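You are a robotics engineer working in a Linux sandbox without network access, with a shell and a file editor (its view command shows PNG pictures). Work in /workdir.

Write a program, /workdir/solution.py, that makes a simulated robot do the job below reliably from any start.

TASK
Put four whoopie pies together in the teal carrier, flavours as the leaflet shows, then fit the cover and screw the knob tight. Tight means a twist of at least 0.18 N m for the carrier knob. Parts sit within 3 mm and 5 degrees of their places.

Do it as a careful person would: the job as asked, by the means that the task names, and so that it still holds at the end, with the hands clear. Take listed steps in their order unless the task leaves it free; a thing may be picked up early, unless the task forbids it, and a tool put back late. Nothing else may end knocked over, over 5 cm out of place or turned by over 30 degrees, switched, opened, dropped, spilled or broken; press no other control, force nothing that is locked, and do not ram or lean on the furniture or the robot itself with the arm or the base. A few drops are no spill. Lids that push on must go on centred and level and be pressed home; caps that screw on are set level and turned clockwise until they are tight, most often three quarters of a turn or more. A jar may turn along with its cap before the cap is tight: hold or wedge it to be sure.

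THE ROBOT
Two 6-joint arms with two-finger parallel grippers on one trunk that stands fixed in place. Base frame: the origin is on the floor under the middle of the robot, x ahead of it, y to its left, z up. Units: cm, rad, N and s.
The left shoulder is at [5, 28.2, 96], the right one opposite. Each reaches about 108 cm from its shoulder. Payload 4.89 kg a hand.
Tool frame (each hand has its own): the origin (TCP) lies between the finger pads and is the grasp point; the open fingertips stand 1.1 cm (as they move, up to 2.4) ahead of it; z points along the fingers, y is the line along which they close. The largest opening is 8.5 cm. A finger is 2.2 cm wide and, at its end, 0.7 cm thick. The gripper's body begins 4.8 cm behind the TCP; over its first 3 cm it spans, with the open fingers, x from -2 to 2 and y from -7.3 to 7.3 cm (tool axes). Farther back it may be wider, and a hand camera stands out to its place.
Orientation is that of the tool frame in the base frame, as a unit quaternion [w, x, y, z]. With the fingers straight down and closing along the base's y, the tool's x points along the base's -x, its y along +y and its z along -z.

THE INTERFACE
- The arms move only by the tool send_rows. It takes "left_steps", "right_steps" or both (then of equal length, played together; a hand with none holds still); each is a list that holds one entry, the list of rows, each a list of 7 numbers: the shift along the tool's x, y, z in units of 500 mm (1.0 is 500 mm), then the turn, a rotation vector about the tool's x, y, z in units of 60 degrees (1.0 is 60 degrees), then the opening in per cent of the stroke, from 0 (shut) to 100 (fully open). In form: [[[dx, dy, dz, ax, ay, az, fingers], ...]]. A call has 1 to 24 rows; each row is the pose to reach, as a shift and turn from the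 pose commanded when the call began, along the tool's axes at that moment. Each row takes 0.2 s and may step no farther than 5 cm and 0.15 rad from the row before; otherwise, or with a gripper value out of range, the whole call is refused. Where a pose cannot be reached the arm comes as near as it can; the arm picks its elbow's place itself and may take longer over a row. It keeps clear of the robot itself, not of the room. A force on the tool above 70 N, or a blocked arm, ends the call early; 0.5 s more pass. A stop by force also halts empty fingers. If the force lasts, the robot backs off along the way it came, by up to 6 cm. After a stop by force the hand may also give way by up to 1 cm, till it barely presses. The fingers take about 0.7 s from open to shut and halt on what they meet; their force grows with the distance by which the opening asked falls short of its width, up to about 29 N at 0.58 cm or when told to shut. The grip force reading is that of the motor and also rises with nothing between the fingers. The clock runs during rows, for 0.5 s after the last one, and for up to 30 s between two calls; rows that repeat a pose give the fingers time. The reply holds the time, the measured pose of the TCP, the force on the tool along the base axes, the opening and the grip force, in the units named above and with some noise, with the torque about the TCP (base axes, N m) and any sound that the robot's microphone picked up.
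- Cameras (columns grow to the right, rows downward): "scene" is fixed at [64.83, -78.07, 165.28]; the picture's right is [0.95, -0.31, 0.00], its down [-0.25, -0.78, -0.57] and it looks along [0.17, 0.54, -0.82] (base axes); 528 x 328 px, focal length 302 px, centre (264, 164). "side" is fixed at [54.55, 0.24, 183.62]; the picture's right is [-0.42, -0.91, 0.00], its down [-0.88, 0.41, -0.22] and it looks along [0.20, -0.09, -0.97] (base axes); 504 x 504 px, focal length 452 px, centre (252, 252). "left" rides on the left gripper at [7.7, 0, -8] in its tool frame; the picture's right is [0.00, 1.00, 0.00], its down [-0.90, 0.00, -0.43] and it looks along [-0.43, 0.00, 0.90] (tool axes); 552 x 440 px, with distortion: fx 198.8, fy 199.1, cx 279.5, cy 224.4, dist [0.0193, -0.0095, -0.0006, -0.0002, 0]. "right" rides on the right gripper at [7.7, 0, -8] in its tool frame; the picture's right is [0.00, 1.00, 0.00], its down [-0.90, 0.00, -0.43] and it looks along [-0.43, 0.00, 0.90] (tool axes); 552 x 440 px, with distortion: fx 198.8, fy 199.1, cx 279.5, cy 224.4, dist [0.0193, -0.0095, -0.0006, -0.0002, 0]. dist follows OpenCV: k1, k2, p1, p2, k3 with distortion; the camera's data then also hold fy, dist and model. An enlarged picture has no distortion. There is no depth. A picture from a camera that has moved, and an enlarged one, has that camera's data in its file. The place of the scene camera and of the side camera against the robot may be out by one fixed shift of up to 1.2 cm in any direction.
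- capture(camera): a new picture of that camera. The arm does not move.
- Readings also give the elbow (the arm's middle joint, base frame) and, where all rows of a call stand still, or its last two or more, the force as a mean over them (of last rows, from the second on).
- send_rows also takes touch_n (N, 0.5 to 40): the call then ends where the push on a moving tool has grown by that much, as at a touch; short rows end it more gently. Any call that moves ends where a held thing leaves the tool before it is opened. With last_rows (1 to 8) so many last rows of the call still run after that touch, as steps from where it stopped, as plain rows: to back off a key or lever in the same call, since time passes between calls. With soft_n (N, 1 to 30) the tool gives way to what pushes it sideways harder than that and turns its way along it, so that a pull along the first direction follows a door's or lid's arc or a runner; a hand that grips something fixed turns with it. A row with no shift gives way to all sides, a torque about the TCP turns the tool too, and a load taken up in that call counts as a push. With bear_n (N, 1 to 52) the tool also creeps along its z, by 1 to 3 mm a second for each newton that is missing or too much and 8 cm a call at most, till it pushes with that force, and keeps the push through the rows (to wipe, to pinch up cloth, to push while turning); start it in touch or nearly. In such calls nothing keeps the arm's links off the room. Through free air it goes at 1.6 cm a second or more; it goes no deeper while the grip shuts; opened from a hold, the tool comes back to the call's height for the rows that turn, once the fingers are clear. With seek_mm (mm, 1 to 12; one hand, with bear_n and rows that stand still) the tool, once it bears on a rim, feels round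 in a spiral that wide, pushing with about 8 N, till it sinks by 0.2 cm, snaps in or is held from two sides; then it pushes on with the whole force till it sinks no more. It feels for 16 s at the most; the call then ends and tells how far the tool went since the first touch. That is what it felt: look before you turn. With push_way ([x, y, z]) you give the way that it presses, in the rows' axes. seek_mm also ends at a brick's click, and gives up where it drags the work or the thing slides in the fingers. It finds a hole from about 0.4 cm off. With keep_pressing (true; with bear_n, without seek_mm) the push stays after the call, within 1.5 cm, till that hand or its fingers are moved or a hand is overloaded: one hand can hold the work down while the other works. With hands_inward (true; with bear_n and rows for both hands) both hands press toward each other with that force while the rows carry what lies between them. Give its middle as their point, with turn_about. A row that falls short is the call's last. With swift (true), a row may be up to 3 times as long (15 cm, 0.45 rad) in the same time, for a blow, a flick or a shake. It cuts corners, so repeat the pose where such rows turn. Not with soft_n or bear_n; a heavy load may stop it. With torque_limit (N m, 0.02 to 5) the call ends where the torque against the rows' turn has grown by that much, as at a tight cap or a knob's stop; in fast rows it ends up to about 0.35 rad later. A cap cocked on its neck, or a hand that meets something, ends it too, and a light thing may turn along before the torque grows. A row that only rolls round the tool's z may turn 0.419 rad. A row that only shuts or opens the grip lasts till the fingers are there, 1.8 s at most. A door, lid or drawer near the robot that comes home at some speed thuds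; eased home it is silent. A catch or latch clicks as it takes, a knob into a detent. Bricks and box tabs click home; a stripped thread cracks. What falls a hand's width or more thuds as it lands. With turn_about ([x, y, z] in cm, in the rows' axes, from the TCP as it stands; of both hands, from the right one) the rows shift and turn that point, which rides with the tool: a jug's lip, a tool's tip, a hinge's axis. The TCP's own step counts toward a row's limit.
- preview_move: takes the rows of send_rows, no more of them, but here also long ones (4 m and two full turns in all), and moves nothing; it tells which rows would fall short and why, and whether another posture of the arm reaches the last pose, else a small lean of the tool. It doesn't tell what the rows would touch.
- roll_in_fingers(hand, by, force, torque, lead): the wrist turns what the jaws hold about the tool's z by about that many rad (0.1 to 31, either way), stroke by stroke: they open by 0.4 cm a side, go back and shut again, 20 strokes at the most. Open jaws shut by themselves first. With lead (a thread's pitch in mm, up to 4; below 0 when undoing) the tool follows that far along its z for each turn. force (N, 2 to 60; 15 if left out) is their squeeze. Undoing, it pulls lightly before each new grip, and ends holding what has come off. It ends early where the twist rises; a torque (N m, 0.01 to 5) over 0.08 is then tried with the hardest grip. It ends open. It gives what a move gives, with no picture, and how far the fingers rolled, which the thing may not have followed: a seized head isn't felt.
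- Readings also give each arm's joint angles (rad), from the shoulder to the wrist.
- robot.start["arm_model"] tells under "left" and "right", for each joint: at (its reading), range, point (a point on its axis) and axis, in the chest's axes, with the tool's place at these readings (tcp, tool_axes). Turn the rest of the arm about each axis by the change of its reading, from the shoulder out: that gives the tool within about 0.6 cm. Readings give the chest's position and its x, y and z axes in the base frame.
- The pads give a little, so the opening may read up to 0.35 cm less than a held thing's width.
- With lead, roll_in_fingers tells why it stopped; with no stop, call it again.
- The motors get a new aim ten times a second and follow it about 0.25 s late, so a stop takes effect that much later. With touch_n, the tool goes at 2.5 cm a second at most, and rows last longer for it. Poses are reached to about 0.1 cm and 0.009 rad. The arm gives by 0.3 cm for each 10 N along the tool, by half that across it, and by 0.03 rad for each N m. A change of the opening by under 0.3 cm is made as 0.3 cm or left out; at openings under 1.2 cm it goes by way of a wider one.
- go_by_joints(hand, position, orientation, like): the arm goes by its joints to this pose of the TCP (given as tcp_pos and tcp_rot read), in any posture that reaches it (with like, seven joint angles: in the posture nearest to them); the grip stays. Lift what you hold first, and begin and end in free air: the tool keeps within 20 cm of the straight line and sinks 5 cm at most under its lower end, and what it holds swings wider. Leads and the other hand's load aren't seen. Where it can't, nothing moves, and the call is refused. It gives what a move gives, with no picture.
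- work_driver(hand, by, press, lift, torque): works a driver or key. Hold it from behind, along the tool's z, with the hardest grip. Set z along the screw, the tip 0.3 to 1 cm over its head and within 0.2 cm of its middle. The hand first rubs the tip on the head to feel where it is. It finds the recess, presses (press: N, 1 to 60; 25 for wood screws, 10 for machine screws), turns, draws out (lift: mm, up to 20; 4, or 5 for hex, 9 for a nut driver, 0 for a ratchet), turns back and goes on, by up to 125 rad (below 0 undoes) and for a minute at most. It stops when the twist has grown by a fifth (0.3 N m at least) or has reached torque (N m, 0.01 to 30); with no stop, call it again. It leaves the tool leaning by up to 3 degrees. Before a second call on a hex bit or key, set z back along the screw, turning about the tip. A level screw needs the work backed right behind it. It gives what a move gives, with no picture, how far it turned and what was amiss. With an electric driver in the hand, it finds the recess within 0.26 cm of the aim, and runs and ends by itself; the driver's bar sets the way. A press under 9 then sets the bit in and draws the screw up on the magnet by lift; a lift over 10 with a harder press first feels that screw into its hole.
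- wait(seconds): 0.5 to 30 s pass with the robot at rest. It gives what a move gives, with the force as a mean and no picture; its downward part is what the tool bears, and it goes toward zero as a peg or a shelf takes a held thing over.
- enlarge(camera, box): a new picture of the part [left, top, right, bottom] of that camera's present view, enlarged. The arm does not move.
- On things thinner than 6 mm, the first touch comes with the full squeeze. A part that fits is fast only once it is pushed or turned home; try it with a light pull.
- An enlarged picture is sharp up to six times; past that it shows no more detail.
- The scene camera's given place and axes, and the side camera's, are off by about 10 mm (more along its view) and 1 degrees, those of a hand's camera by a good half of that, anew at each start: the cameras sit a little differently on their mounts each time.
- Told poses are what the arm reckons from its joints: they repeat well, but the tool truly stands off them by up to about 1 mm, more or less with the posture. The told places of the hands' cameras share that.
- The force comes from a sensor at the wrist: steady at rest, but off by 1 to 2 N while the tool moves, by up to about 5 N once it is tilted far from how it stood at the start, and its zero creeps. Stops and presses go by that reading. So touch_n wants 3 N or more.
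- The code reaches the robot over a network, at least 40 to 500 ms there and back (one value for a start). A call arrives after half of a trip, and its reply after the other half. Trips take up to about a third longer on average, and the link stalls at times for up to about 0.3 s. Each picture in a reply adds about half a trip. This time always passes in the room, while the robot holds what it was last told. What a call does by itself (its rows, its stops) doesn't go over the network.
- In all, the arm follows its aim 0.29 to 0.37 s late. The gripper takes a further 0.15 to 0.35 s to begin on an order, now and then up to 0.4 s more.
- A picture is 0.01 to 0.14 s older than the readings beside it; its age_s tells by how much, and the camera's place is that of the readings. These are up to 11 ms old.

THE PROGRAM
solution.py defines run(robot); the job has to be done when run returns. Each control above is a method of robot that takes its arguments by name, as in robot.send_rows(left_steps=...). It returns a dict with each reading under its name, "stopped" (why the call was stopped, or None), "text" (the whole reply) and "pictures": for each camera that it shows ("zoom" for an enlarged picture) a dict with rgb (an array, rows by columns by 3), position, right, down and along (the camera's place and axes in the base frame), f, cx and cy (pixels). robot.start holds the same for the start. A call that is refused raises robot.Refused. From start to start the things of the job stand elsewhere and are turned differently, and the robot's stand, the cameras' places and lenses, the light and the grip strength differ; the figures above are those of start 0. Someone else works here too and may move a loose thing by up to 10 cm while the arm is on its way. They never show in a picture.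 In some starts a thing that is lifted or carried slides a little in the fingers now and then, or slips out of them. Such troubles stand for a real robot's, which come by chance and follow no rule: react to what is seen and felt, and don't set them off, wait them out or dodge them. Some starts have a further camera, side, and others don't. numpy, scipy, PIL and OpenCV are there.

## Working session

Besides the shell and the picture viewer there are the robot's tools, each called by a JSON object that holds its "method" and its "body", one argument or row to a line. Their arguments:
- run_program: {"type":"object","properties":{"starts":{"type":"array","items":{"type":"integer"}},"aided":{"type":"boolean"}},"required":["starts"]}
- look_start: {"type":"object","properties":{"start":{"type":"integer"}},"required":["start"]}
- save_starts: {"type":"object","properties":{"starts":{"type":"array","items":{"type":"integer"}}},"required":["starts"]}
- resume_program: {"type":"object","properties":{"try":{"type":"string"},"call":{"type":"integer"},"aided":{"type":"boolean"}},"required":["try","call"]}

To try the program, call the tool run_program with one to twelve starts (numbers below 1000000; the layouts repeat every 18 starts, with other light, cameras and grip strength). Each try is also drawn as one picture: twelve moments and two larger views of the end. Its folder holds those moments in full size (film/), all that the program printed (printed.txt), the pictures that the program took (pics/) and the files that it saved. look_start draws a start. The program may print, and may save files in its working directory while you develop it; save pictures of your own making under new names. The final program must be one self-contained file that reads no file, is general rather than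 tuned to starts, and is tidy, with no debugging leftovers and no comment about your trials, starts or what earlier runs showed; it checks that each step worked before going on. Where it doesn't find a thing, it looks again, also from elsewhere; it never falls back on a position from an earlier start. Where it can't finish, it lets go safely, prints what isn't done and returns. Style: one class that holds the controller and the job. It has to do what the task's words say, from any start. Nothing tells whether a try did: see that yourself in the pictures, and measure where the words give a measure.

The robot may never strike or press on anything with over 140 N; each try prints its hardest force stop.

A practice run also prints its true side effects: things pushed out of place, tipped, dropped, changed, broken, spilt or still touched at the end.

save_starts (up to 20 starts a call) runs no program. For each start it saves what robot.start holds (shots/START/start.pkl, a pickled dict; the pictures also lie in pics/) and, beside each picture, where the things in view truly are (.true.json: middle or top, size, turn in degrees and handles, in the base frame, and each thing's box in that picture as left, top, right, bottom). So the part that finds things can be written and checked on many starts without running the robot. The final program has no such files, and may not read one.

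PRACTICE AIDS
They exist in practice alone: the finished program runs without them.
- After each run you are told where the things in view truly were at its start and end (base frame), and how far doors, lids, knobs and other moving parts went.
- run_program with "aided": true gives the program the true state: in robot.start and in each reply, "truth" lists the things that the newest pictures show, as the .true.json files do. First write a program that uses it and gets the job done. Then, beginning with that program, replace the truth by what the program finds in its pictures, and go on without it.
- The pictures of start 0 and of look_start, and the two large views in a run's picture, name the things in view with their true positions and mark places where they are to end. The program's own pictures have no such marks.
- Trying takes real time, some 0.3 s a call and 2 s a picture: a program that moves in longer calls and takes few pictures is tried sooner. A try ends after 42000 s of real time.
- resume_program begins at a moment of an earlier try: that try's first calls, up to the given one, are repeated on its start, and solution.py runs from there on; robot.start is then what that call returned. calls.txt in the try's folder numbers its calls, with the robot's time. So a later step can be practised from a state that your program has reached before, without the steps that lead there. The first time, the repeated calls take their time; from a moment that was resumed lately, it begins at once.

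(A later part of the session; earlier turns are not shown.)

```bash
cd /workdir && ls && wc -l sol.py && sed -n 1,330p sol.py
```

```text
acc.py
ba.py
ba2.py
cal.py
chk.py
dev.py
e0.py
e1.py
e10.py
e11.py
e12.py
e2.py
e3.py
e4.py
e5.py
e6.py
e7.py
e8.py
e9.py
ed.py
lg.py
lg.sh
lib.py
log.txt
mk.sh
mont.py
mounts.pkl
old11.py
old12.py
pics
q.py
rp.py
runs
shots
sol.py
sol_v1.py
sol_v2.py
sol_v3.py
sol_v4.py
solution.py
start0
summ.py
t1.py
t2.py
t3.py
t4.py
t5.py
t6.py
t7.py
tones.pkl
truth.py
v
vis.py
1289 sol.py
"""Put four whoopie pies together in the teal carrier, fit the cover and screw the knob tight.

Every thing in this job is round, so each is found the same way: a ring filter on a top view of a
hand camera's picture proposes it, and a fit of its outline measures it. The right hand assembles;
the left hand brings it the parts that it cannot reach. Lengths are in cm, angles in degrees, and
heights count from the table top. A thing's place is the middle of its underside.
"""
from types import SimpleNamespace as Record

import cv2
import numpy as np
from scipy.optimize import least_squares
from scipy.spatial.transform import Rotation

# The leaflet's pies: bearing of the well from the post (0 is ahead, 90 left), cake, filling.
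PIES = [(-135, 'red velvet', 'white'), (45, 'vanilla', 'strawberry'),
        (-45, 'chocolate', 'mint'), (135, 'chocolate', 'white')]
LAYERS = ('bottom', 'filling', 'top')

# Colours as log(red / green), log(blue / green). Marshmallow and the knob are white.
COLOURS = {'white': (0.02, -0.04), 'strawberry': (0.4, 0.12), 'mint': (-0.29, -0.23),
           'chocolate': (0.37, -0.18), 'vanilla': (0.24, -0.59), 'red velvet': (1.08, -0.04),
           'teal': (-0.5, 0.0)}
CAKES = ('chocolate', 'vanilla', 'red velvet')
DOME = np.array([(2.55, 0.0), (2.71, 0.15), (2.71, 0.62), (2.5, 1.07), (2.0, 1.47), (1.25, 1.72)])

# outlines: profiles (radius, height) that a camera may see; waist: height of the ring that shows
# best; tips: height of the fingertips in the grip; wide, shut: openings to approach and to hold.
# Cake and cream dent easily, so they are held with only 1 to 2 N.
KINDS = {
    'bottom': Record(colours=CAKES, outlines=[DOME * (1, -1) + (0, 1.8)], radius=2.7, waist=1.4,
                     height=1.8, tips=0.9, wide=6.4, shut=5.0),
    'top': Record(colours=CAKES, outlines=[DOME + (0, 0.1)], radius=2.7, waist=0.5,
                  height=1.8, tips=0.2, wide=6.4, shut=5.0),
    'filling': Record(colours=('white', 'strawberry', 'mint'),
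                      outlines=[np.array([(2.41, 0.15), (2.41, 1.25)]), np.array([(2.38, 1.27)])],
                      radius=2.45, waist=1.1, height=1.3, tips=0.25, wide=5.8, shut=4.55),
    'knob': Record(colours=('white',),
                   outlines=[np.array([(1.05, 0.0), (1.7, 1.5), (1.7, 2.7), (1.4, 3.0)]),
                             np.array([(1.65, 2.7), (1.4, 3.0)])],
                   radius=1.7, waist=2.5, height=3.0, tips=1.6, wide=4.8, shut=2.8),
    'cover': Record(colours=('teal',),
                    outlines=[np.array([(1.88, 6.3), (1.88, 7.8)]), np.array([(1.88, 7.8)])],
                    radius=1.9, waist=7.6, height=7.8, tips=6.55, wide=5.4, shut=3.0),
    'carrier': Record(colours=('teal',),
                      outlines=[np.array([(10.5, 0.0), (10.5, 0.6), (9.5, 1.4)])],
                      radius=10.5, waist=0.4, height=2.0),
}
TRAY, TRAY_RIM = 0.4, 1.1
PLATE, DECK, WELL_RIM, STUD_TOP = 0.6, 1.4, 2.0, 9.6
WELL_OFFSET, WELL_RADIUS, POST_RADIUS = 6.0, 3.0, 0.6
COVER_RADIUS, COVER_WALL = 10.0, 6.3
KNOB_LOOSE, KNOB_HOME, THREAD_PITCH_MM = 9.1, 8.4, 1.25
CLEAR = STUD_TOP + 1.0
PLACE_TOLERANCE = 0.2
WIDE_SPANS, CLOSE_SPANS = (0.6, 0.35, 0.2), (0.3, 0.2)
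GLIMPSED, SURVEYED, SURE = range(3)
RUN_DOWN_TWIST, TIGHT_TWIST, FULL_TWIST, BEARING = 0.06, 0.22, 0.27, 15.0
TOUCH, FIRM_GRIP = 3.0, 8.0

SIDES = {'left': 1, 'right': -1}
SHOULDER = np.array([6.0, 42.0, 96.0])
WRIST_OFFSET, WRIST_LINK, WRIST_TO_TCP, MAX_STRETCH = 13.4, 10.0, 24.2, 80.3
STROKE = 8.5
UP = np.array([0.0, 0.0, 1.0])


def facing(yaw, lean=0.0):
    """Fingers down, leaning away from the camera's side, then turned about the vertical."""
    turn = Rotation.from_euler('yz', [-lean, yaw], degrees=True)
    return turn.as_matrix() @ np.diag([-1.0, 1.0, -1.0])


def heading(degrees):
    """Level unit vectors for bearings."""
    angle = np.radians(degrees)
    return np.stack([np.cos(angle), np.sin(angle), np.zeros_like(angle)], -1)


def apart(a, b):
    """Level distance between points."""
    return np.linalg.norm((np.asarray(a) - b)[..., :2], axis=-1)


def at_height(point, height):
    return np.array([point[0], point[1], height])


def fingertip(gap):
    """How far the fingertips stand ahead of the TCP at this opening."""
    return np.interp(gap, [3.2, 4.4, 5.0, 6.4, 8.5], [2.35, 2.2, 2.1, 1.79, 1.1])


def finger_points(gap, side, margin=0.0):
    """Points on one finger and its links, in the tool frame."""
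    points = []
    for back in np.linspace(-margin, 7.0, 12):
        half = np.interp(back, [3.8, 5.0], [1.1, 2.0]) + margin
        thick = np.interp(back, [0.0, 1.2, 3.8, 7.0], [0.7, 0.9, 1.9, 3.2]) + margin
        points += [(x, side * (gap / 2 + y), fingertip(gap) - back)
                   for x in (-half, 0.0, half) for y in (-margin, thick / 2, thick)]
    return np.array(points)


def hand_points(gap):
    """Points on the fingers, and on the undersides of the gripper's body and camera."""
    body = [(x, y, -4.8) for x in np.linspace(-2, 2, 5) for y in np.linspace(-7.3, 7.3, 15)]
    camera = [(x, y, -7.0) for x in np.linspace(-4, 10, 15) for y in np.linspace(-4, 4, 9)]
    return np.vstack([finger_points(gap, 1), finger_points(gap, -1), body, camera])


def project(view, points):
    local = (points - view.pos) @ view.axes
    return view.centre + view.f * local[..., :2] / np.maximum(local[..., 2:], 0.01)


def unproject(view, pixels, height):
    """Where the rays through these pixels reach that height."""
    flat = (pixels - view.centre) / view.f
    rays = np.concatenate([flat, np.ones_like(flat[..., :1])], -1) @ view.axes.T
    return view.pos + rays * np.expand_dims((height - view.pos[2]) / rays[..., 2], -1)


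def outline_misses(view, edge, pos):
    """How far each edge point lies outside the outline of a round thing at pos."""
    return apart(unproject(view, edge.pixels, pos[2] + edge.rings[:, 1]), pos) - edge.rings[:, 0]


def sample(image, pixels):
    pixels = np.clip(pixels, -9, 9999).astype(np.float32)
    return cv2.remap(image, pixels[..., 0], pixels[..., 1], cv2.INTER_LINEAR)


def colour_name(tone):
    return min(COLOURS, key=lambda name: np.linalg.norm(tone[:2] - COLOURS[name]))


def loose_part(kind, colour, pos, trust, askew=False):
    """A part that is not yet in place. An askew one leans or lies on something else."""
    return Record(kind=kind, colour=colour, pos=pos, trust=trust, askew=askew)


class WhoopiePieJob:
    """The controller of both arms and the job that they do."""

    def __init__(self, robot):
        self.robot = robot
        self.state = dict(robot.start)
        self.gap = {hand: STROKE for hand in SIDES}
        self.table = {hand: 0.0 for hand in SIDES}
        self.mount = {hand: np.zeros(6) for hand in SIDES}
        self.calibrated = set()
        self.lens = {hand: self.read_lens(hand) for hand in SIDES}
        self.paper = {}
        self.carrier = None
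        self.carrier_yaw = 0.0
        self.stacks = [[] for _ in PIES]
        self.trim = np.zeros(3)
        self.built = False
        self.covered = False
        self.tight = False
        self.loose = []
        self.held = None
        self.dropped = None
        self.snags = []
        self.relay_spot = None

    # ---------------------------------------------------------------- motion

    def pose(self, hand):
        w, x, y, z = self.state[hand + '_tcp_rot']
        pos = np.array(self.state[hand + '_tcp_pos']) - self.table[hand] * UP
        return pos, Rotation.from_quat([x, y, z, w]).as_matrix()

    def shoulder(self, hand):
        return SHOULDER * (1, SIDES[hand], 1) - self.table[hand] * UP

    def reaches(self, hand, pos, rot):
        wrist = pos - WRIST_TO_TCP * rot[:, 2] - self.shoulder(hand)
        swing = (np.arctan2(wrist[1], wrist[0])
                 + SIDES[hand] * np.arcsin(min(1.0, WRIST_OFFSET / apart(wrist, 0))))
        across = np.array([-np.sin(swing), np.cos(swing), 0.0])
        link = np.cross(rot[:, 2], across)
        arm = wrist - (wrist @ across) * across - WRIST_LINK * link / np.linalg.norm(link)
        return np.linalg.norm(arm) < MAX_STRETCH

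    def send(self, hand, rows, **options):
        """Play rows of shift (cm) and turn (rad) in the tool's axes. Returns why they stopped."""
        opening = 100.0 * self.gap[hand] / STROKE
        units = np.repeat([50.0, np.pi / 3], 3)
        steps = [[*(row / units).tolist(), opening] for row in rows]
        self.state.update(self.robot.send_rows(**{hand + '_steps': [steps]}, **options))
        return self.state['stopped']

    def move(self, hand, pos, rot=None, step=4.0, **options):
        """Go straight to a pose. False if the hand was stopped, fell short or lost its load."""
        rot = self.pose(hand)[1] if rot is None else rot
        for attempt in range(12):
            here, axes = self.pose(hand)
            way = np.r_[axes.T @ (pos - here), Rotation.from_matrix(axes.T @ rot).as_rotvec()]
            shift, turn = np.linalg.norm(way[:3]), np.linalg.norm(way[3:])
            if shift < (0.12 if attempt else 0.02) and turn < 0.015:
                return True
            count = int(max(shift / step, turn / 0.14)) + 1
            rows = [way * min(1.0, k / count) for k in range(1, min(count + 2, 24) + 1)]
            stopped = self.send(hand, rows, **options)
            if stopped and 'left the tool' not in stopped:
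                return False
            if stopped and self.held and not self.keeps_load():
                return False
            if not stopped and attempt > 1 and np.linalg.norm(self.pose(hand)[0] - here) < 0.03:
                return False
        return False

    def lower(self, hand, pos, step=0.5, force=TOUCH):
        """Go down to a point, but stop at the first touch."""
        return self.move(hand, pos, step=step, touch_n=force)

    def rise(self, hand, height=CLEAR + 2.6):
        pos = self.pose(hand)[0]
        return pos[2] > height - 0.2 or self.move(hand, at_height(pos, height), step=2.0)

    def set_gap(self, hand, gap):
        """Open or shut the fingers, and wait until they have come to rest."""
        self.gap[hand] = gap
        for _ in range(6):
            stopped = self.send(hand, [np.zeros(6)] * 3)
            before = self.state[hand + '_finger_gap']
            self.state.update(self.robot.wait(seconds=0.5))
            now = self.state[hand + '_finger_gap']
            there = abs(now - gap) < 0.3 or self.state[hand + '_grip_force'] > FIRM_GRIP
            if there and not stopped and abs(now - before) < 0.1:
                return

    def squeezes(self, hand):
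        """Whether the fingers press on something. A light grip shows only in a mean of readings."""
        forces = [self.state[hand + '_grip_force']]
        while len(forces) < 5 and np.mean(forces) < 1.0:
            self.state.update(self.robot.wait(seconds=0.5))
            forces.append(self.state[hand + '_grip_force'])
        return np.mean(forces) > 0.4

    def park(self, hand):
        spot = np.array([62.0, 40.0 * SIDES[hand], 22.0])
        if apart(self.pose(hand)[0], spot) > 2.0:
            self.rise(hand)
            self.move(hand, spot, facing(0), step=4.8)

    def travel(self, hand, pos, rot):
        """Go to a pose above the work, with the other hand out of the way."""
        self.park('left' if hand == 'right' else 'right')
        return self.rise(hand, min(pos[2], CLEAR + 2.6)) and self.move(hand, pos, rot)

    def go_near(self, hand, pos, rot):
        """Travel to a viewpoint, or as near to it as the arm reaches."""
        back = at_height(self.shoulder(hand) - pos, 0.0)
        for _ in range(80):
            if self.reaches(hand, pos, rot):
                break
            pos = pos + back / np.linalg.norm(back)
        if not self.travel(hand, pos, rot):
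            raise RuntimeError(f'the {hand} hand cannot get to a viewpoint')

    # -------------------------------------------------------------- pictures

    def read_lens(self, hand):
        """The hand camera's plain picture, with its pose in the tool frame."""
        picture = self.robot.start['pictures'][hand]
        tcp, rot = self.pose(hand)
        axes = np.column_stack([picture[name] for name in ('right', 'down', 'along')])
        return Record(pos=rot.T @ (picture['position'] - tcp), axes=rot.T @ axes, f=picture['f'],
                      centre=np.array([picture['cx'], picture['cy']]),
                      size=np.array(picture['rgb'].shape[1::-1]))

    def look(self, hand, middle, half):
        """An enlarged picture of what lies within half cm of a point, and of the hand's load."""
        tcp, rot = self.pose(hand)
        lens = self.lens[hand]
        points = middle + half * heading(np.arange(0, 360, 20))
        if self.held:
            load = tcp + rot @ self.held.offset + KINDS[self.held.kind].waist * UP
            points = np.vstack([points, load + 4.0 * heading(np.arange(0, 360, 45))])
        pixels = project(lens, (points - tcp) @ rot)
        low = np.clip(pixels.min(0), 0, lens.size - 100)
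        high = np.clip(pixels.max(0), low + 100, lens.size)
        reply = self.robot.enlarge(camera=hand, box=[int(v) for v in (*low, *high)])
        picture = reply['pictures']['zoom']
        rgb = cv2.GaussianBlur(picture['rgb'].astype(np.float32), (0, 0), 0.9)
        log = np.log(rgb + 4.0)
        view = Record(
            hand=hand, middle=middle, half=half, rgb=rgb, f=picture['f'],
            tone=np.dstack([log[..., 0] - log[..., 1], log[..., 2] - log[..., 1], log.mean(2)]),
            centre=np.array([picture['cx'], picture['cy']]), told_pos=np.array(picture['position']),
            told_axes=np.column_stack([picture[name] for name in ('right', 'down', 'along')]),
            free=np.ones(rgb.shape[:2], np.float32))
        self.seat_camera(view, self.mount[hand])
        margin = 0.12 if hand in self.calibrated else 0.5
        for side in (1, -1):
            finger = finger_points(self.state[hand + '_finger_gap'], side, margin)
            self.blank(view, tcp + finger @ rot.T)
        return view

    def seat_camera(self, view, mount):
        """Correct a view's told camera pose by how the camera sits on its mount."""
        view.pos = view.told_pos + view.told_axes @ mount[:3] - self.table[view.hand] * UP
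        view.axes = view.told_axes @ Rotation.from_rotvec(mount[3:]).as_matrix()

    @staticmethod
    def blank(view, points):
        """Mark the part of a view that these points hide."""
        pixels = np.clip(project(view, points), -5000, 5000)
        cv2.fillConvexPoly(view.free, cv2.convexHull(np.int32(np.round(pixels))), 0.0)

    def blank_part(self, view, kind, pos):
        shape = KINDS[kind]
        ring = pos + (shape.radius + 0.1) * heading(np.arange(0, 360, 15))
        low = COVER_WALL if kind == 'cover' else 0.0
        self.blank(view, np.vstack([ring + low * UP, ring + shape.height * UP]))

    @staticmethod
    def top_view(view, middle, half, height, scale=6):
        """The level plane at a height as the camera saw it: points, tones, and which are seen."""
        ticks = np.arange(-half, half, 1 / scale)
        grid = np.dstack([*np.meshgrid(middle[0] + ticks, middle[1] + ticks, indexing='ij'),
                          np.full((len(ticks),) * 2, float(height))])
        pixels = project(view, grid)
        blur = max(0.5, 0.5 * view.f / (view.pos[2] - height) / scale)
        seen = cv2.erode(np.float32(sample(view.free, pixels) > 0.99), np.ones((3, 3)))
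        return grid, sample(cv2.GaussianBlur(view.tone, (0, 0), blur), pixels), seen
```

```bash
cd /workdir && sed -n 330,720p sol.py
```

```text
    def ring_scores(self, view, middle, half, height, radius, scale=6):
        """For each point of a level plane: the share of a ring around it that shows as an edge."""
        grid, tone, seen = self.top_view(view, middle, half + radius, height, scale)
        along, across = np.gradient(tone * np.float32([1, 1, 0.4]), axis=(0, 1))
        weight = seen / ((along ** 2 + across ** 2).sum(-1) + 0.015 ** 2)
        edge = ((along + 1j * across) ** 2).sum(-1) * weight
        ticks = np.arange(-int((radius + 0.6) * scale), int((radius + 0.6) * scale) + 1) / scale
        spokes = ticks[:, None] + 1j * ticks
        ring = np.exp(-0.5 * ((abs(spokes) - radius) / 0.2) ** 2)
        kernel = ring / ring.sum() * np.exp(2j * np.angle(spokes))

        def correlate(image, mask):
            return cv2.filter2D(np.float32(image), -1, np.float32(mask),
                                borderType=cv2.BORDER_CONSTANT)

        score = correlate(edge.real, kernel.real) + correlate(edge.imag, kernel.imag)
        return grid, score / np.maximum(correlate(seen, abs(kernel)), 0.5)

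    def rings(self, view, middle, half, height, radius):
        """Centres and colours of the rings of this size in a view, the clearest first."""
        grid, score = self.ring_scores(view, middle, half, height, radius)
        peaks = (score == cv2.dilate(score, np.ones((13, 13)))) & (score > 0.38)
        found = []
        for centre in grid[peaks][np.argsort(-score[peaks])][:30]:
            inside = centre + max(0.7 * radius, radius - 1.0) * heading(np.arange(0, 360, 10))
            pixels = project(view, inside[None])
            tones = sample(view.tone, pixels)[sample(view.free, pixels) > 0.99]
            if len(tones) > 8:
                found.append((centre, colour_name(np.median(tones, 0))))
        return found

    @staticmethod
    def edges(view, profile, pos, span):
        """Edge points within span cm of the outline that a round thing at pos would show."""
        count = 192 if profile[0, 0] > 5 else 96
        ways = heading(np.arange(count) * 360 / count)
        outward = (ways @ (pos - view.pos))[:, None] + profile[:, 0]
        rings = profile[(outward / (view.pos[2] - pos[2] - profile[:, 1])).argmax(1)]
        outline = pos + ways * rings[:, :1] + UP * rings[:, 1:]
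        step = 0.5 * np.linalg.norm(outline - view.pos, axis=1).mean() / view.f
        reach = max(int(span / step), 3) + 4
        offsets = np.arange(-reach, reach + 1) * step
        pixels = project(view, outline[:, None] + offsets[:, None] * ways[:, None])
        seen = (sample(view.free, pixels) > 0.99).all(1)
        if seen.sum() < count / 8:
            return None
        # The first change of hue tells the edge from a shadow's. It is then placed exactly by
        # the part of the colour that the background, however lit, cannot give.
        tone, rgb = sample(view.tone, pixels), sample(view.rgb, pixels)
        inside = np.median(tone[seen, 0], 0)
        other = np.maximum.accumulate(np.linalg.norm(tone[..., :2] - inside[:2], axis=-1), axis=1)
        other = np.minimum(other, 0.2 + 0.45 * np.linalg.norm(inside[:2]))
        change = other[:, 6:] - other[:, :-6] + 0.2 * abs(tone[:, 6:, 2] - tone[:, :-6, 2])
        rough, rows = change.argmax(1), np.arange(count)
        behind = rgb[rows, np.minimum(rough + 9, len(offsets) - 1)] + 1.0
        behind /= np.linalg.norm(behind, axis=1, keepdims=True)
        slope = rgb[:, 6:] - rgb[:, :-6]
        slope -= 0.88 * (slope @ behind[:, :, None]) * behind[:, None]
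        slope = np.linalg.norm(slope, axis=-1)
        near = abs(np.arange(slope.shape[1]) - rough[:, None]) <= 3
        best = (slope * near)[:, 1:-1].argmax(1) + 1
        before, peak, after = (slope[rows, best + k] for k in (-1, 0, 1))
        shift = (after - before) / np.maximum(4 * peak - 2 * (before + after), 1e-3)
        offset = offsets[best + 3] + step * (np.clip(shift, -0.5, 0.5) + 0.8)
        good = seen & (change.max(1) > 0.015) & (rough > 0) & (rough < change.shape[1] - 1)
        if good.sum() < count / 8:
            return None
        return Record(pixels=project(view, (outline + offset[:, None] * ways)[good]),
                      rings=rings[good], seen=seen.sum(), share=seen.mean(),
                      colour=colour_name(inside))

    def trace(self, view, kind, guess, fixed=False, spans=WIDE_SPANS):
        """Fit a thing's outline near a guess, at the guess's height if fixed. None if it is not there."""
        free = 2 if fixed else 3
        fits = []
        for profile in KINDS[kind].outlines:
            pos = np.array(guess, float)
            for span in spans:
                found = self.edges(view, profile, pos, span)
                if found is None:
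                    break

                def misses(values):
                    return outline_misses(view, found, np.r_[values, guess[free:]])

                pos[:free] = least_squares(misses, pos[:free], loss='cauchy', f_scale=span / 5).x
                if np.linalg.norm(pos - guess) > 5.0:
                    break
            else:
                quality = (abs(misses(pos[:free])) < 0.1).sum() / found.seen
                fits.append(Record(kind=kind, colour=found.colour, pos=pos, quality=quality,
                                   share=found.share, edge=found, view=view))
        fits = [fit for fit in fits if fit.quality > 0.5]
        return next((fit for fit in fits if all(fit.quality > other.quality - 0.08 for other in fits)), None)

    def paper_map(self, view, middle, half):
        """Points of the tray's floor, which of them are seen, and which show bare baking paper."""
        grid, tone, seen = self.top_view(view, middle, half, TRAY, 4)
        warmer = cv2.medianBlur(tone[..., 0] - tone[..., 1], 5) - self.paper[view.hand]
        return grid, seen > 0.5, (warmer > -0.06) & (warmer < 0.1) & (seen > 0.5)

    # -------------------------------------------------------- finding things

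    def on_carrier(self, pos):
        return self.carrier is not None and apart(pos, self.carrier) < 10.0

    def support(self, kind, pos):
        """The height of the surface that a thing seen at pos most likely rests on."""
        if kind == 'carrier':
            return 0.0
        if not self.on_carrier(pos):
            return TRAY if pos[2] > 0.12 or kind == 'knob' else 0.0
        if kind == 'cover':
            return PLATE
        levels = [DECK] + [PLATE + COVER_WALL] * self.covered
        for well, stack in enumerate(self.stacks):
            if apart(pos, self.well(well)) < 3.0:
                levels += [layer.level + KINDS[layer.kind].height for layer in stack]
        return min(levels, key=lambda level: abs(level - pos[2]))

    def misfit(self, fit):
        """How far a sighted thing seems to float over, or sink into, what it rests on."""
        return abs(fit.pos[2] - self.support(fit.kind, fit.pos))

    def scan(self, view, kinds=tuple(KINDS)):
        """All things of these kinds that a view shows."""
        searches = [(('carrier',), 0.4, 10.5), (LAYERS, 1.5, 2.55), (LAYERS, 4.0, 2.55),
                    (('knob',), 2.9, 1.7), (('cover',), 8.2, 1.9)]
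        slack = 1.5 if view.hand in self.calibrated else 3.0
        found = []
        for group, height, radius in searches:
            group = [kind for kind in group if kind in kinds]
            for centre, colour in self.rings(view, view.middle, view.half, height, radius) if group else []:
                fits = [self.trace(view, kind, centre - KINDS[kind].waist * UP)
                        for kind in group if colour in KINDS[kind].colours]
                fits = [fit for fit in fits if fit and fit.colour == colour and fit.share > 0.4
                        and fit.quality > (0.55 if colour == 'teal' else 0.72)]
                fit = min(fits, key=self.misfit, default=None)
                if fit and self.misfit(fit) < slack and not any(self.same(fit, old) for old in found):
                    found.append(fit)
        return found

    @staticmethod
    def same(a, b, within=1.8):
        alike = a.kind == b.kind or {a.kind, b.kind} == {'bottom', 'top'}
        return alike and a.colour == b.colour and apart(a.pos, b.pos) < within

    def group(self, views, kinds=tuple(KINDS), within=1.8):
        """Sightings of the things that two or more views agree on, the nearest sighting first."""
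        sightings = [fit for view in views for fit in self.scan(view, kinds)]
        groups = []
        for fit in sorted(sightings, key=lambda fit: np.linalg.norm(fit.pos - fit.view.pos)):
            match = next((group for group in groups if self.same(fit, group[0], within)), None)
            if match:
                match.append(fit)
            else:
                groups.append([fit])
        return [group for group in groups if len(group) > 1]

    def merge(self, fits):
        """One sighting out of several: it lies where their rays meet, which tells bottom from top."""
        first, options = fits[0], []
        for kind in ('bottom', 'top') if first.colour in CAKES else (first.kind,):
            waist = KINDS[kind].waist * UP
            weights, targets = [], []
            for fit in fits:
                point = fit.pos + KINDS[fit.kind].waist * UP
                refit = self.trace(fit.view, kind, point - waist) if kind != fit.kind else None
                point = refit.pos + waist if refit else point
                distance = np.linalg.norm(point - fit.view.pos)
                ray = (point - fit.view.pos) / distance
                trust = KINDS[kind].radius / distance
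                weights.append((np.eye(3) - (1 - trust) * np.outer(ray, ray)) / distance)
                targets.append(weights[-1] @ point)
            point = np.linalg.lstsq(np.vstack(weights), np.concatenate(targets), rcond=None)[0]
            options.append(Record(kind=kind, colour=first.colour, pos=point - waist, view=first.view))
        return min(options, key=self.misfit)

    def is_fitted(self, fit):
        """Whether a sighting shows the carrier or something that is already in place in it."""
        if fit.kind == 'cover':
            return apart(fit.pos, self.carrier) < 19.0 and (self.covered or not self.built)
        if fit.kind == 'knob':
            return self.on_carrier(fit.pos) and not self.covered
        return fit.kind == 'carrier' or self.built and self.on_carrier(fit.pos) or any(
            layer.colour == fit.colour and apart(fit.pos, self.well(index)) < 1.2
            and (layer is stack[-1] or fit.pos[2] < layer.level + 1.5)
            for index, stack in enumerate(self.stacks) for layer in stack)

    def remember(self, fit, trust):
        """Note a loose part, in place of whatever was thought to lie there."""
        if self.is_fitted(fit):
            return None
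        pos, waist = fit.pos, KINDS[fit.kind].waist * UP
        if not self.on_carrier(pos) or self.misfit(fit) < 0.35:
            level = self.support(fit.kind, pos)
            pos = unproject(fit.view, project(fit.view, pos + waist), level + waist[2]) - waist
        part = next((old for old in self.loose if self.same(old, fit)), None)
        if part is None and trust == GLIMPSED and any(
                old.colour == fit.colour and apart(old.pos, pos) < 3.0 for old in self.loose):
            return None
        if part is None:
            part = loose_part(fit.kind, fit.colour, pos, trust)
            self.loose = [old for old in self.loose if old.askew or apart(old.pos, pos) > 3.0] + [part]
        elif trust >= part.trust and not part.askew:
            part.kind, part.pos, part.trust = fit.kind, pos, trust
        return part

    def forget(self, part):
        self.loose = [other for other in self.loose if other is not part]

    def overview(self, hand, attempt=0):
        """Three pictures of a hand's side of the table, each attempt from other places."""
        ahead, shift, height, yaw = ((76, 0, 29, 0), (68, -9, 24, -25), (86, 6, 25, 25))[attempt % 3]
        views = []
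        for aside in sorted((8, 26, 44), key=lambda y: abs(y - abs(self.pose(hand)[0][1]))):
            spot = np.array([ahead, (aside + shift) * SIDES[hand], height], float)
            self.go_near(hand, spot, facing(yaw))
            views.append(self.look(hand, at_height(self.pose(hand)[0], 1.5), 26.0))
            views[-1].half = 38.0
        return views

    def survey(self, attempt, kind, colour):
        """Look the table over for loose parts, and harder for one of this kind and colour."""
        self.inspect()
        views = []
        for hand in ('right', 'left'):
            views += self.overview(hand, attempt)
            for fit in map(self.merge, self.group(views[-3:])):
                if fit.kind not in LAYERS or self.misfit(fit) < 0.8:
                    self.remember(fit, SURVEYED)
        if kind in LAYERS:
            self.find_askew(views, kind, colour)

    def vote(self, views, near, radius):
        """The ring of this size near a point that two views agree on best, and its score."""
        grids, scores = [], []
        for height in np.arange(0.6, 7.0, 0.3):
            maps = [self.ring_scores(view, near, 3.0, height, radius) for view in views]
            grids.append(maps[0][0])
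            scores.append(np.sort([score for _, score in maps], 0)[-2:].mean(0))
        scores = np.where(apart(grids, near) < 3.0, scores, 0.0)
        return np.reshape(grids, (-1, 3))[scores.argmax()], scores.max()

    def ring_near(self, view, point, radius, colour):
        """The centre of a ring of this size and colour next to a point, or None."""
        return next((centre for centre, seen in self.rings(view, point, 1.5, point[2], radius)
                     if seen == colour and apart(centre, point) < 1.5), None)

    def find_askew(self, views, kind, colour):
        """Note a part that leans or lies on something else, and so fits no outline well."""
        shape = KINDS[kind]
        found = []
        for view in views:
            for centre, seen in self.rings(view, view.middle, view.half, 2.0, shape.radius):
                if seen == colour and all(apart(centre, fit.pos) > 2.0 for fit in found):
                    centre, score = self.vote(views, centre, shape.radius)
                    if self.ring_near(view, centre, shape.radius, colour) is not None:
                        found.append(Record(kind=kind, colour=colour, score=score,
                                            pos=centre - shape.waist * UP))
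        found = [fit for fit in found if fit.score > 0.6 and not self.is_fitted(fit) and not any(
            part.colour == colour and apart(part.pos, fit.pos) < 2.5 for part in self.loose)]
        if found:
            pos = max(found, key=lambda fit: fit.score).pos
            self.loose.append(loose_part(kind, colour, pos, SURE, askew=True))

    def find_table(self):
        """Find the table's height roughly, as the one at which the carrier has its true size."""
        for attempt in range(3):
            self.table = dict.fromkeys(SIDES, max(self.state['right_tcp_pos'][2], 103.0) - 29.0)
            views = self.overview('right', attempt)
            fits = [self.trace(view, 'carrier', centre) for view in views
                    for height in np.arange(-15.0, 15.0, 1.5)
                    for centre, colour in self.rings(view, view.middle, 30.0, height, 10.5)[:1]
                    if colour == 'teal']
            heights = [fit.pos[2] for fit in fits if fit and fit.quality > 0.7 and fit.share > 0.5]
            if heights:
                self.table = dict.fromkeys(SIDES, self.table['right'] + np.median(heights))
                return views
        raise RuntimeError('the carrier is nowhere to be seen')

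    def calibrate(self, hand, marks, views=None):
        """Measure how a hand's camera sits on its mount, from still things seen in many poses."""
        for attempt in range(3):
            views = views if views and not attempt else self.overview(hand, attempt)
            for view in views:
                self.seat_camera(view, self.mount[hand])
            groups = self.group(views, marks)
            if not groups:
                continue
            middle = at_height(np.median([group[0].pos for group in groups], 0), 1.0)
            for yaw, lean, height in ((75, 0, 15), (40, 20, 16), (0, -18, 16), (0, 0, 27), (0, 0, 14),
                                      (-40, 20, 16), (-75, 0, 15)):
                rot = facing(yaw, lean)
                self.go_near(hand, at_height(middle - 14.0 * rot[:, 2], height), rot)
                views.append(self.look(hand, middle, 14.0))
            if self.adjust(hand, views, marks, 3.5) < 0.5 and self.adjust(hand, views, marks, 0.8) < 0.08:
                self.calibrated.add(hand)
                return views
        raise RuntimeError(f'the {hand} camera could not be calibrated')

    def adjust(self, hand, views, marks, within):
        """Fit the camera's mount and the table's height. Returns how far the views still differ."""
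        groups = [group for group in self.group(views, marks, within) if len(group) > 3]
        if not groups:
            return np.inf
        waists = np.array([KINDS[group[0].kind].waist for group in groups])
        values = np.r_[self.mount[hand], np.ravel([group[0].pos for group in groups] + waists[:, None] * UP)]

        def misses(values):
            for view in views:
                self.seat_camera(view, values[:6])
            rows = [outline_misses(fit.view, fit.edge, point - KINDS[fit.kind].waist * UP)
                    for group, point in zip(groups, values[6:].reshape(-1, 3)) for fit in group]
            return np.concatenate(rows + [values[:3] * 0.05, values[3:6] * 3.0])

        values = least_squares(misses, values, loss='soft_l1', f_scale=within / 50, x_scale='jac').x
        errors = abs(misses(values))
        heights = values[8::3]
        if marks == ('carrier',):
            self.table = dict.fromkeys(SIDES, self.table[hand] + np.median(heights - waists))
        else:
            either = heights[:, None] - TRAY - [KINDS[kind].waist for kind in marks]
            self.table[hand] += np.median([min(row, key=abs) for row in either])
        self.mount[hand] = values[:6]
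        for view in views:
            self.seat_camera(view, self.mount[hand])
        return np.percentile(errors, 75)

    def get_bearings(self):
        """Calibrate both hand cameras, and find the carrier, its wells and the parts."""
        for hand, marks in (('right', ('carrier',)), ('left', ('bottom', 'top'))):
            views = self.calibrate(hand, marks, self.find_table() if hand == 'right' else None)
            groups = self.group(views)
            if hand == 'right':
                fits = next(group for group in groups if group[0].kind == 'carrier')
                self.carrier = at_height(fits[0].pos, 0.0)
                self.find_wells(fits, 45.0)
            tints = []
            for group in groups:
                self.remember(self.merge(group), SURVEYED)
                if group[0].kind in LAYERS:
                    around = at_height(group[0].pos, TRAY) + 3.9 * heading(np.arange(0, 360, 10))
                    tone = sample(group[0].view.tone, project(group[0].view, around[None]))[0]
                    tints.append(np.median(tone[:, 0] - tone[:, 1]))
            if not tints:
                raise RuntimeError(f'the {hand} hand sees no parts')
            self.paper[hand] = np.median(tints)

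    # ----------------------------------------------------------- the carrier

    def well(self, index):
        return self.carrier + WELL_OFFSET * heading(self.carrier_yaw + PIES[index][0])

    def next_seat(self, index):
        """Where the next layer of a pie belongs: between the well's middle and the layer below."""
        stack = self.stacks[index]
        if not stack:
            return self.well(index) + DECK * UP
        below = stack[-1]
        return self.well(index) + below.offset / 2 + (below.level + KINDS[below.kind].height) * UP

    def find_wells(self, fits, within):
        """Measure how the carrier is turned, from its wells or from what stands in them."""
        yaws = self.carrier_yaw + np.arange(-within, within, 0.2)
        total = np.zeros(len(yaws))
        for fit in fits:
            for (bearing, _, _), stack in zip(PIES, self.stacks):
                height, radius, offset = WELL_RIM - 0.2, WELL_RADIUS, np.zeros(3)
                if stack:
                    shape = KINDS[stack[-1].kind]
                    height, radius, offset = stack[-1].level + shape.waist, shape.radius, stack[-1].offset
                grid, score = self.ring_scores(fit.view, fit.pos, 7.0, fit.pos[2] + height, radius, 10)
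                spots = fit.pos + offset + WELL_OFFSET * heading(yaws + bearing)
                total += sample(score, (spots - grid[0, 0])[None, :, 1::-1] * 10)[0]
        weights = np.maximum(total - 0.9 * total.max(), 0) * (abs(yaws - yaws[total.argmax()]) < 5)
        if total.max() < 0.6 * len(fits):
            raise RuntimeError("the carrier's wells cannot be made out")
        self.carrier_yaw = np.average(yaws, weights=weights)

    def trace_rim(self, view, guess, close):
        """Fit the carrier's rim near a guess. A close fit is not led astray by the cover's wall."""
        guess = at_height(guess, 0.0)
        bare = Record(**{**vars(view), 'free': view.free.copy()})
        for index, stack in enumerate(self.stacks):
            for layer in stack:
                self.blank_part(bare, layer.kind, self.well(index) - self.carrier + guess + layer.level * UP)
        first = self.trace(bare, 'carrier', guess, fixed=close, spans=CLOSE_SPANS if close else WIDE_SPANS)
        if first is None or first.quality < (0.65 if close else 0.6) or abs(first.pos[2]) > 0.6:
            return None
```

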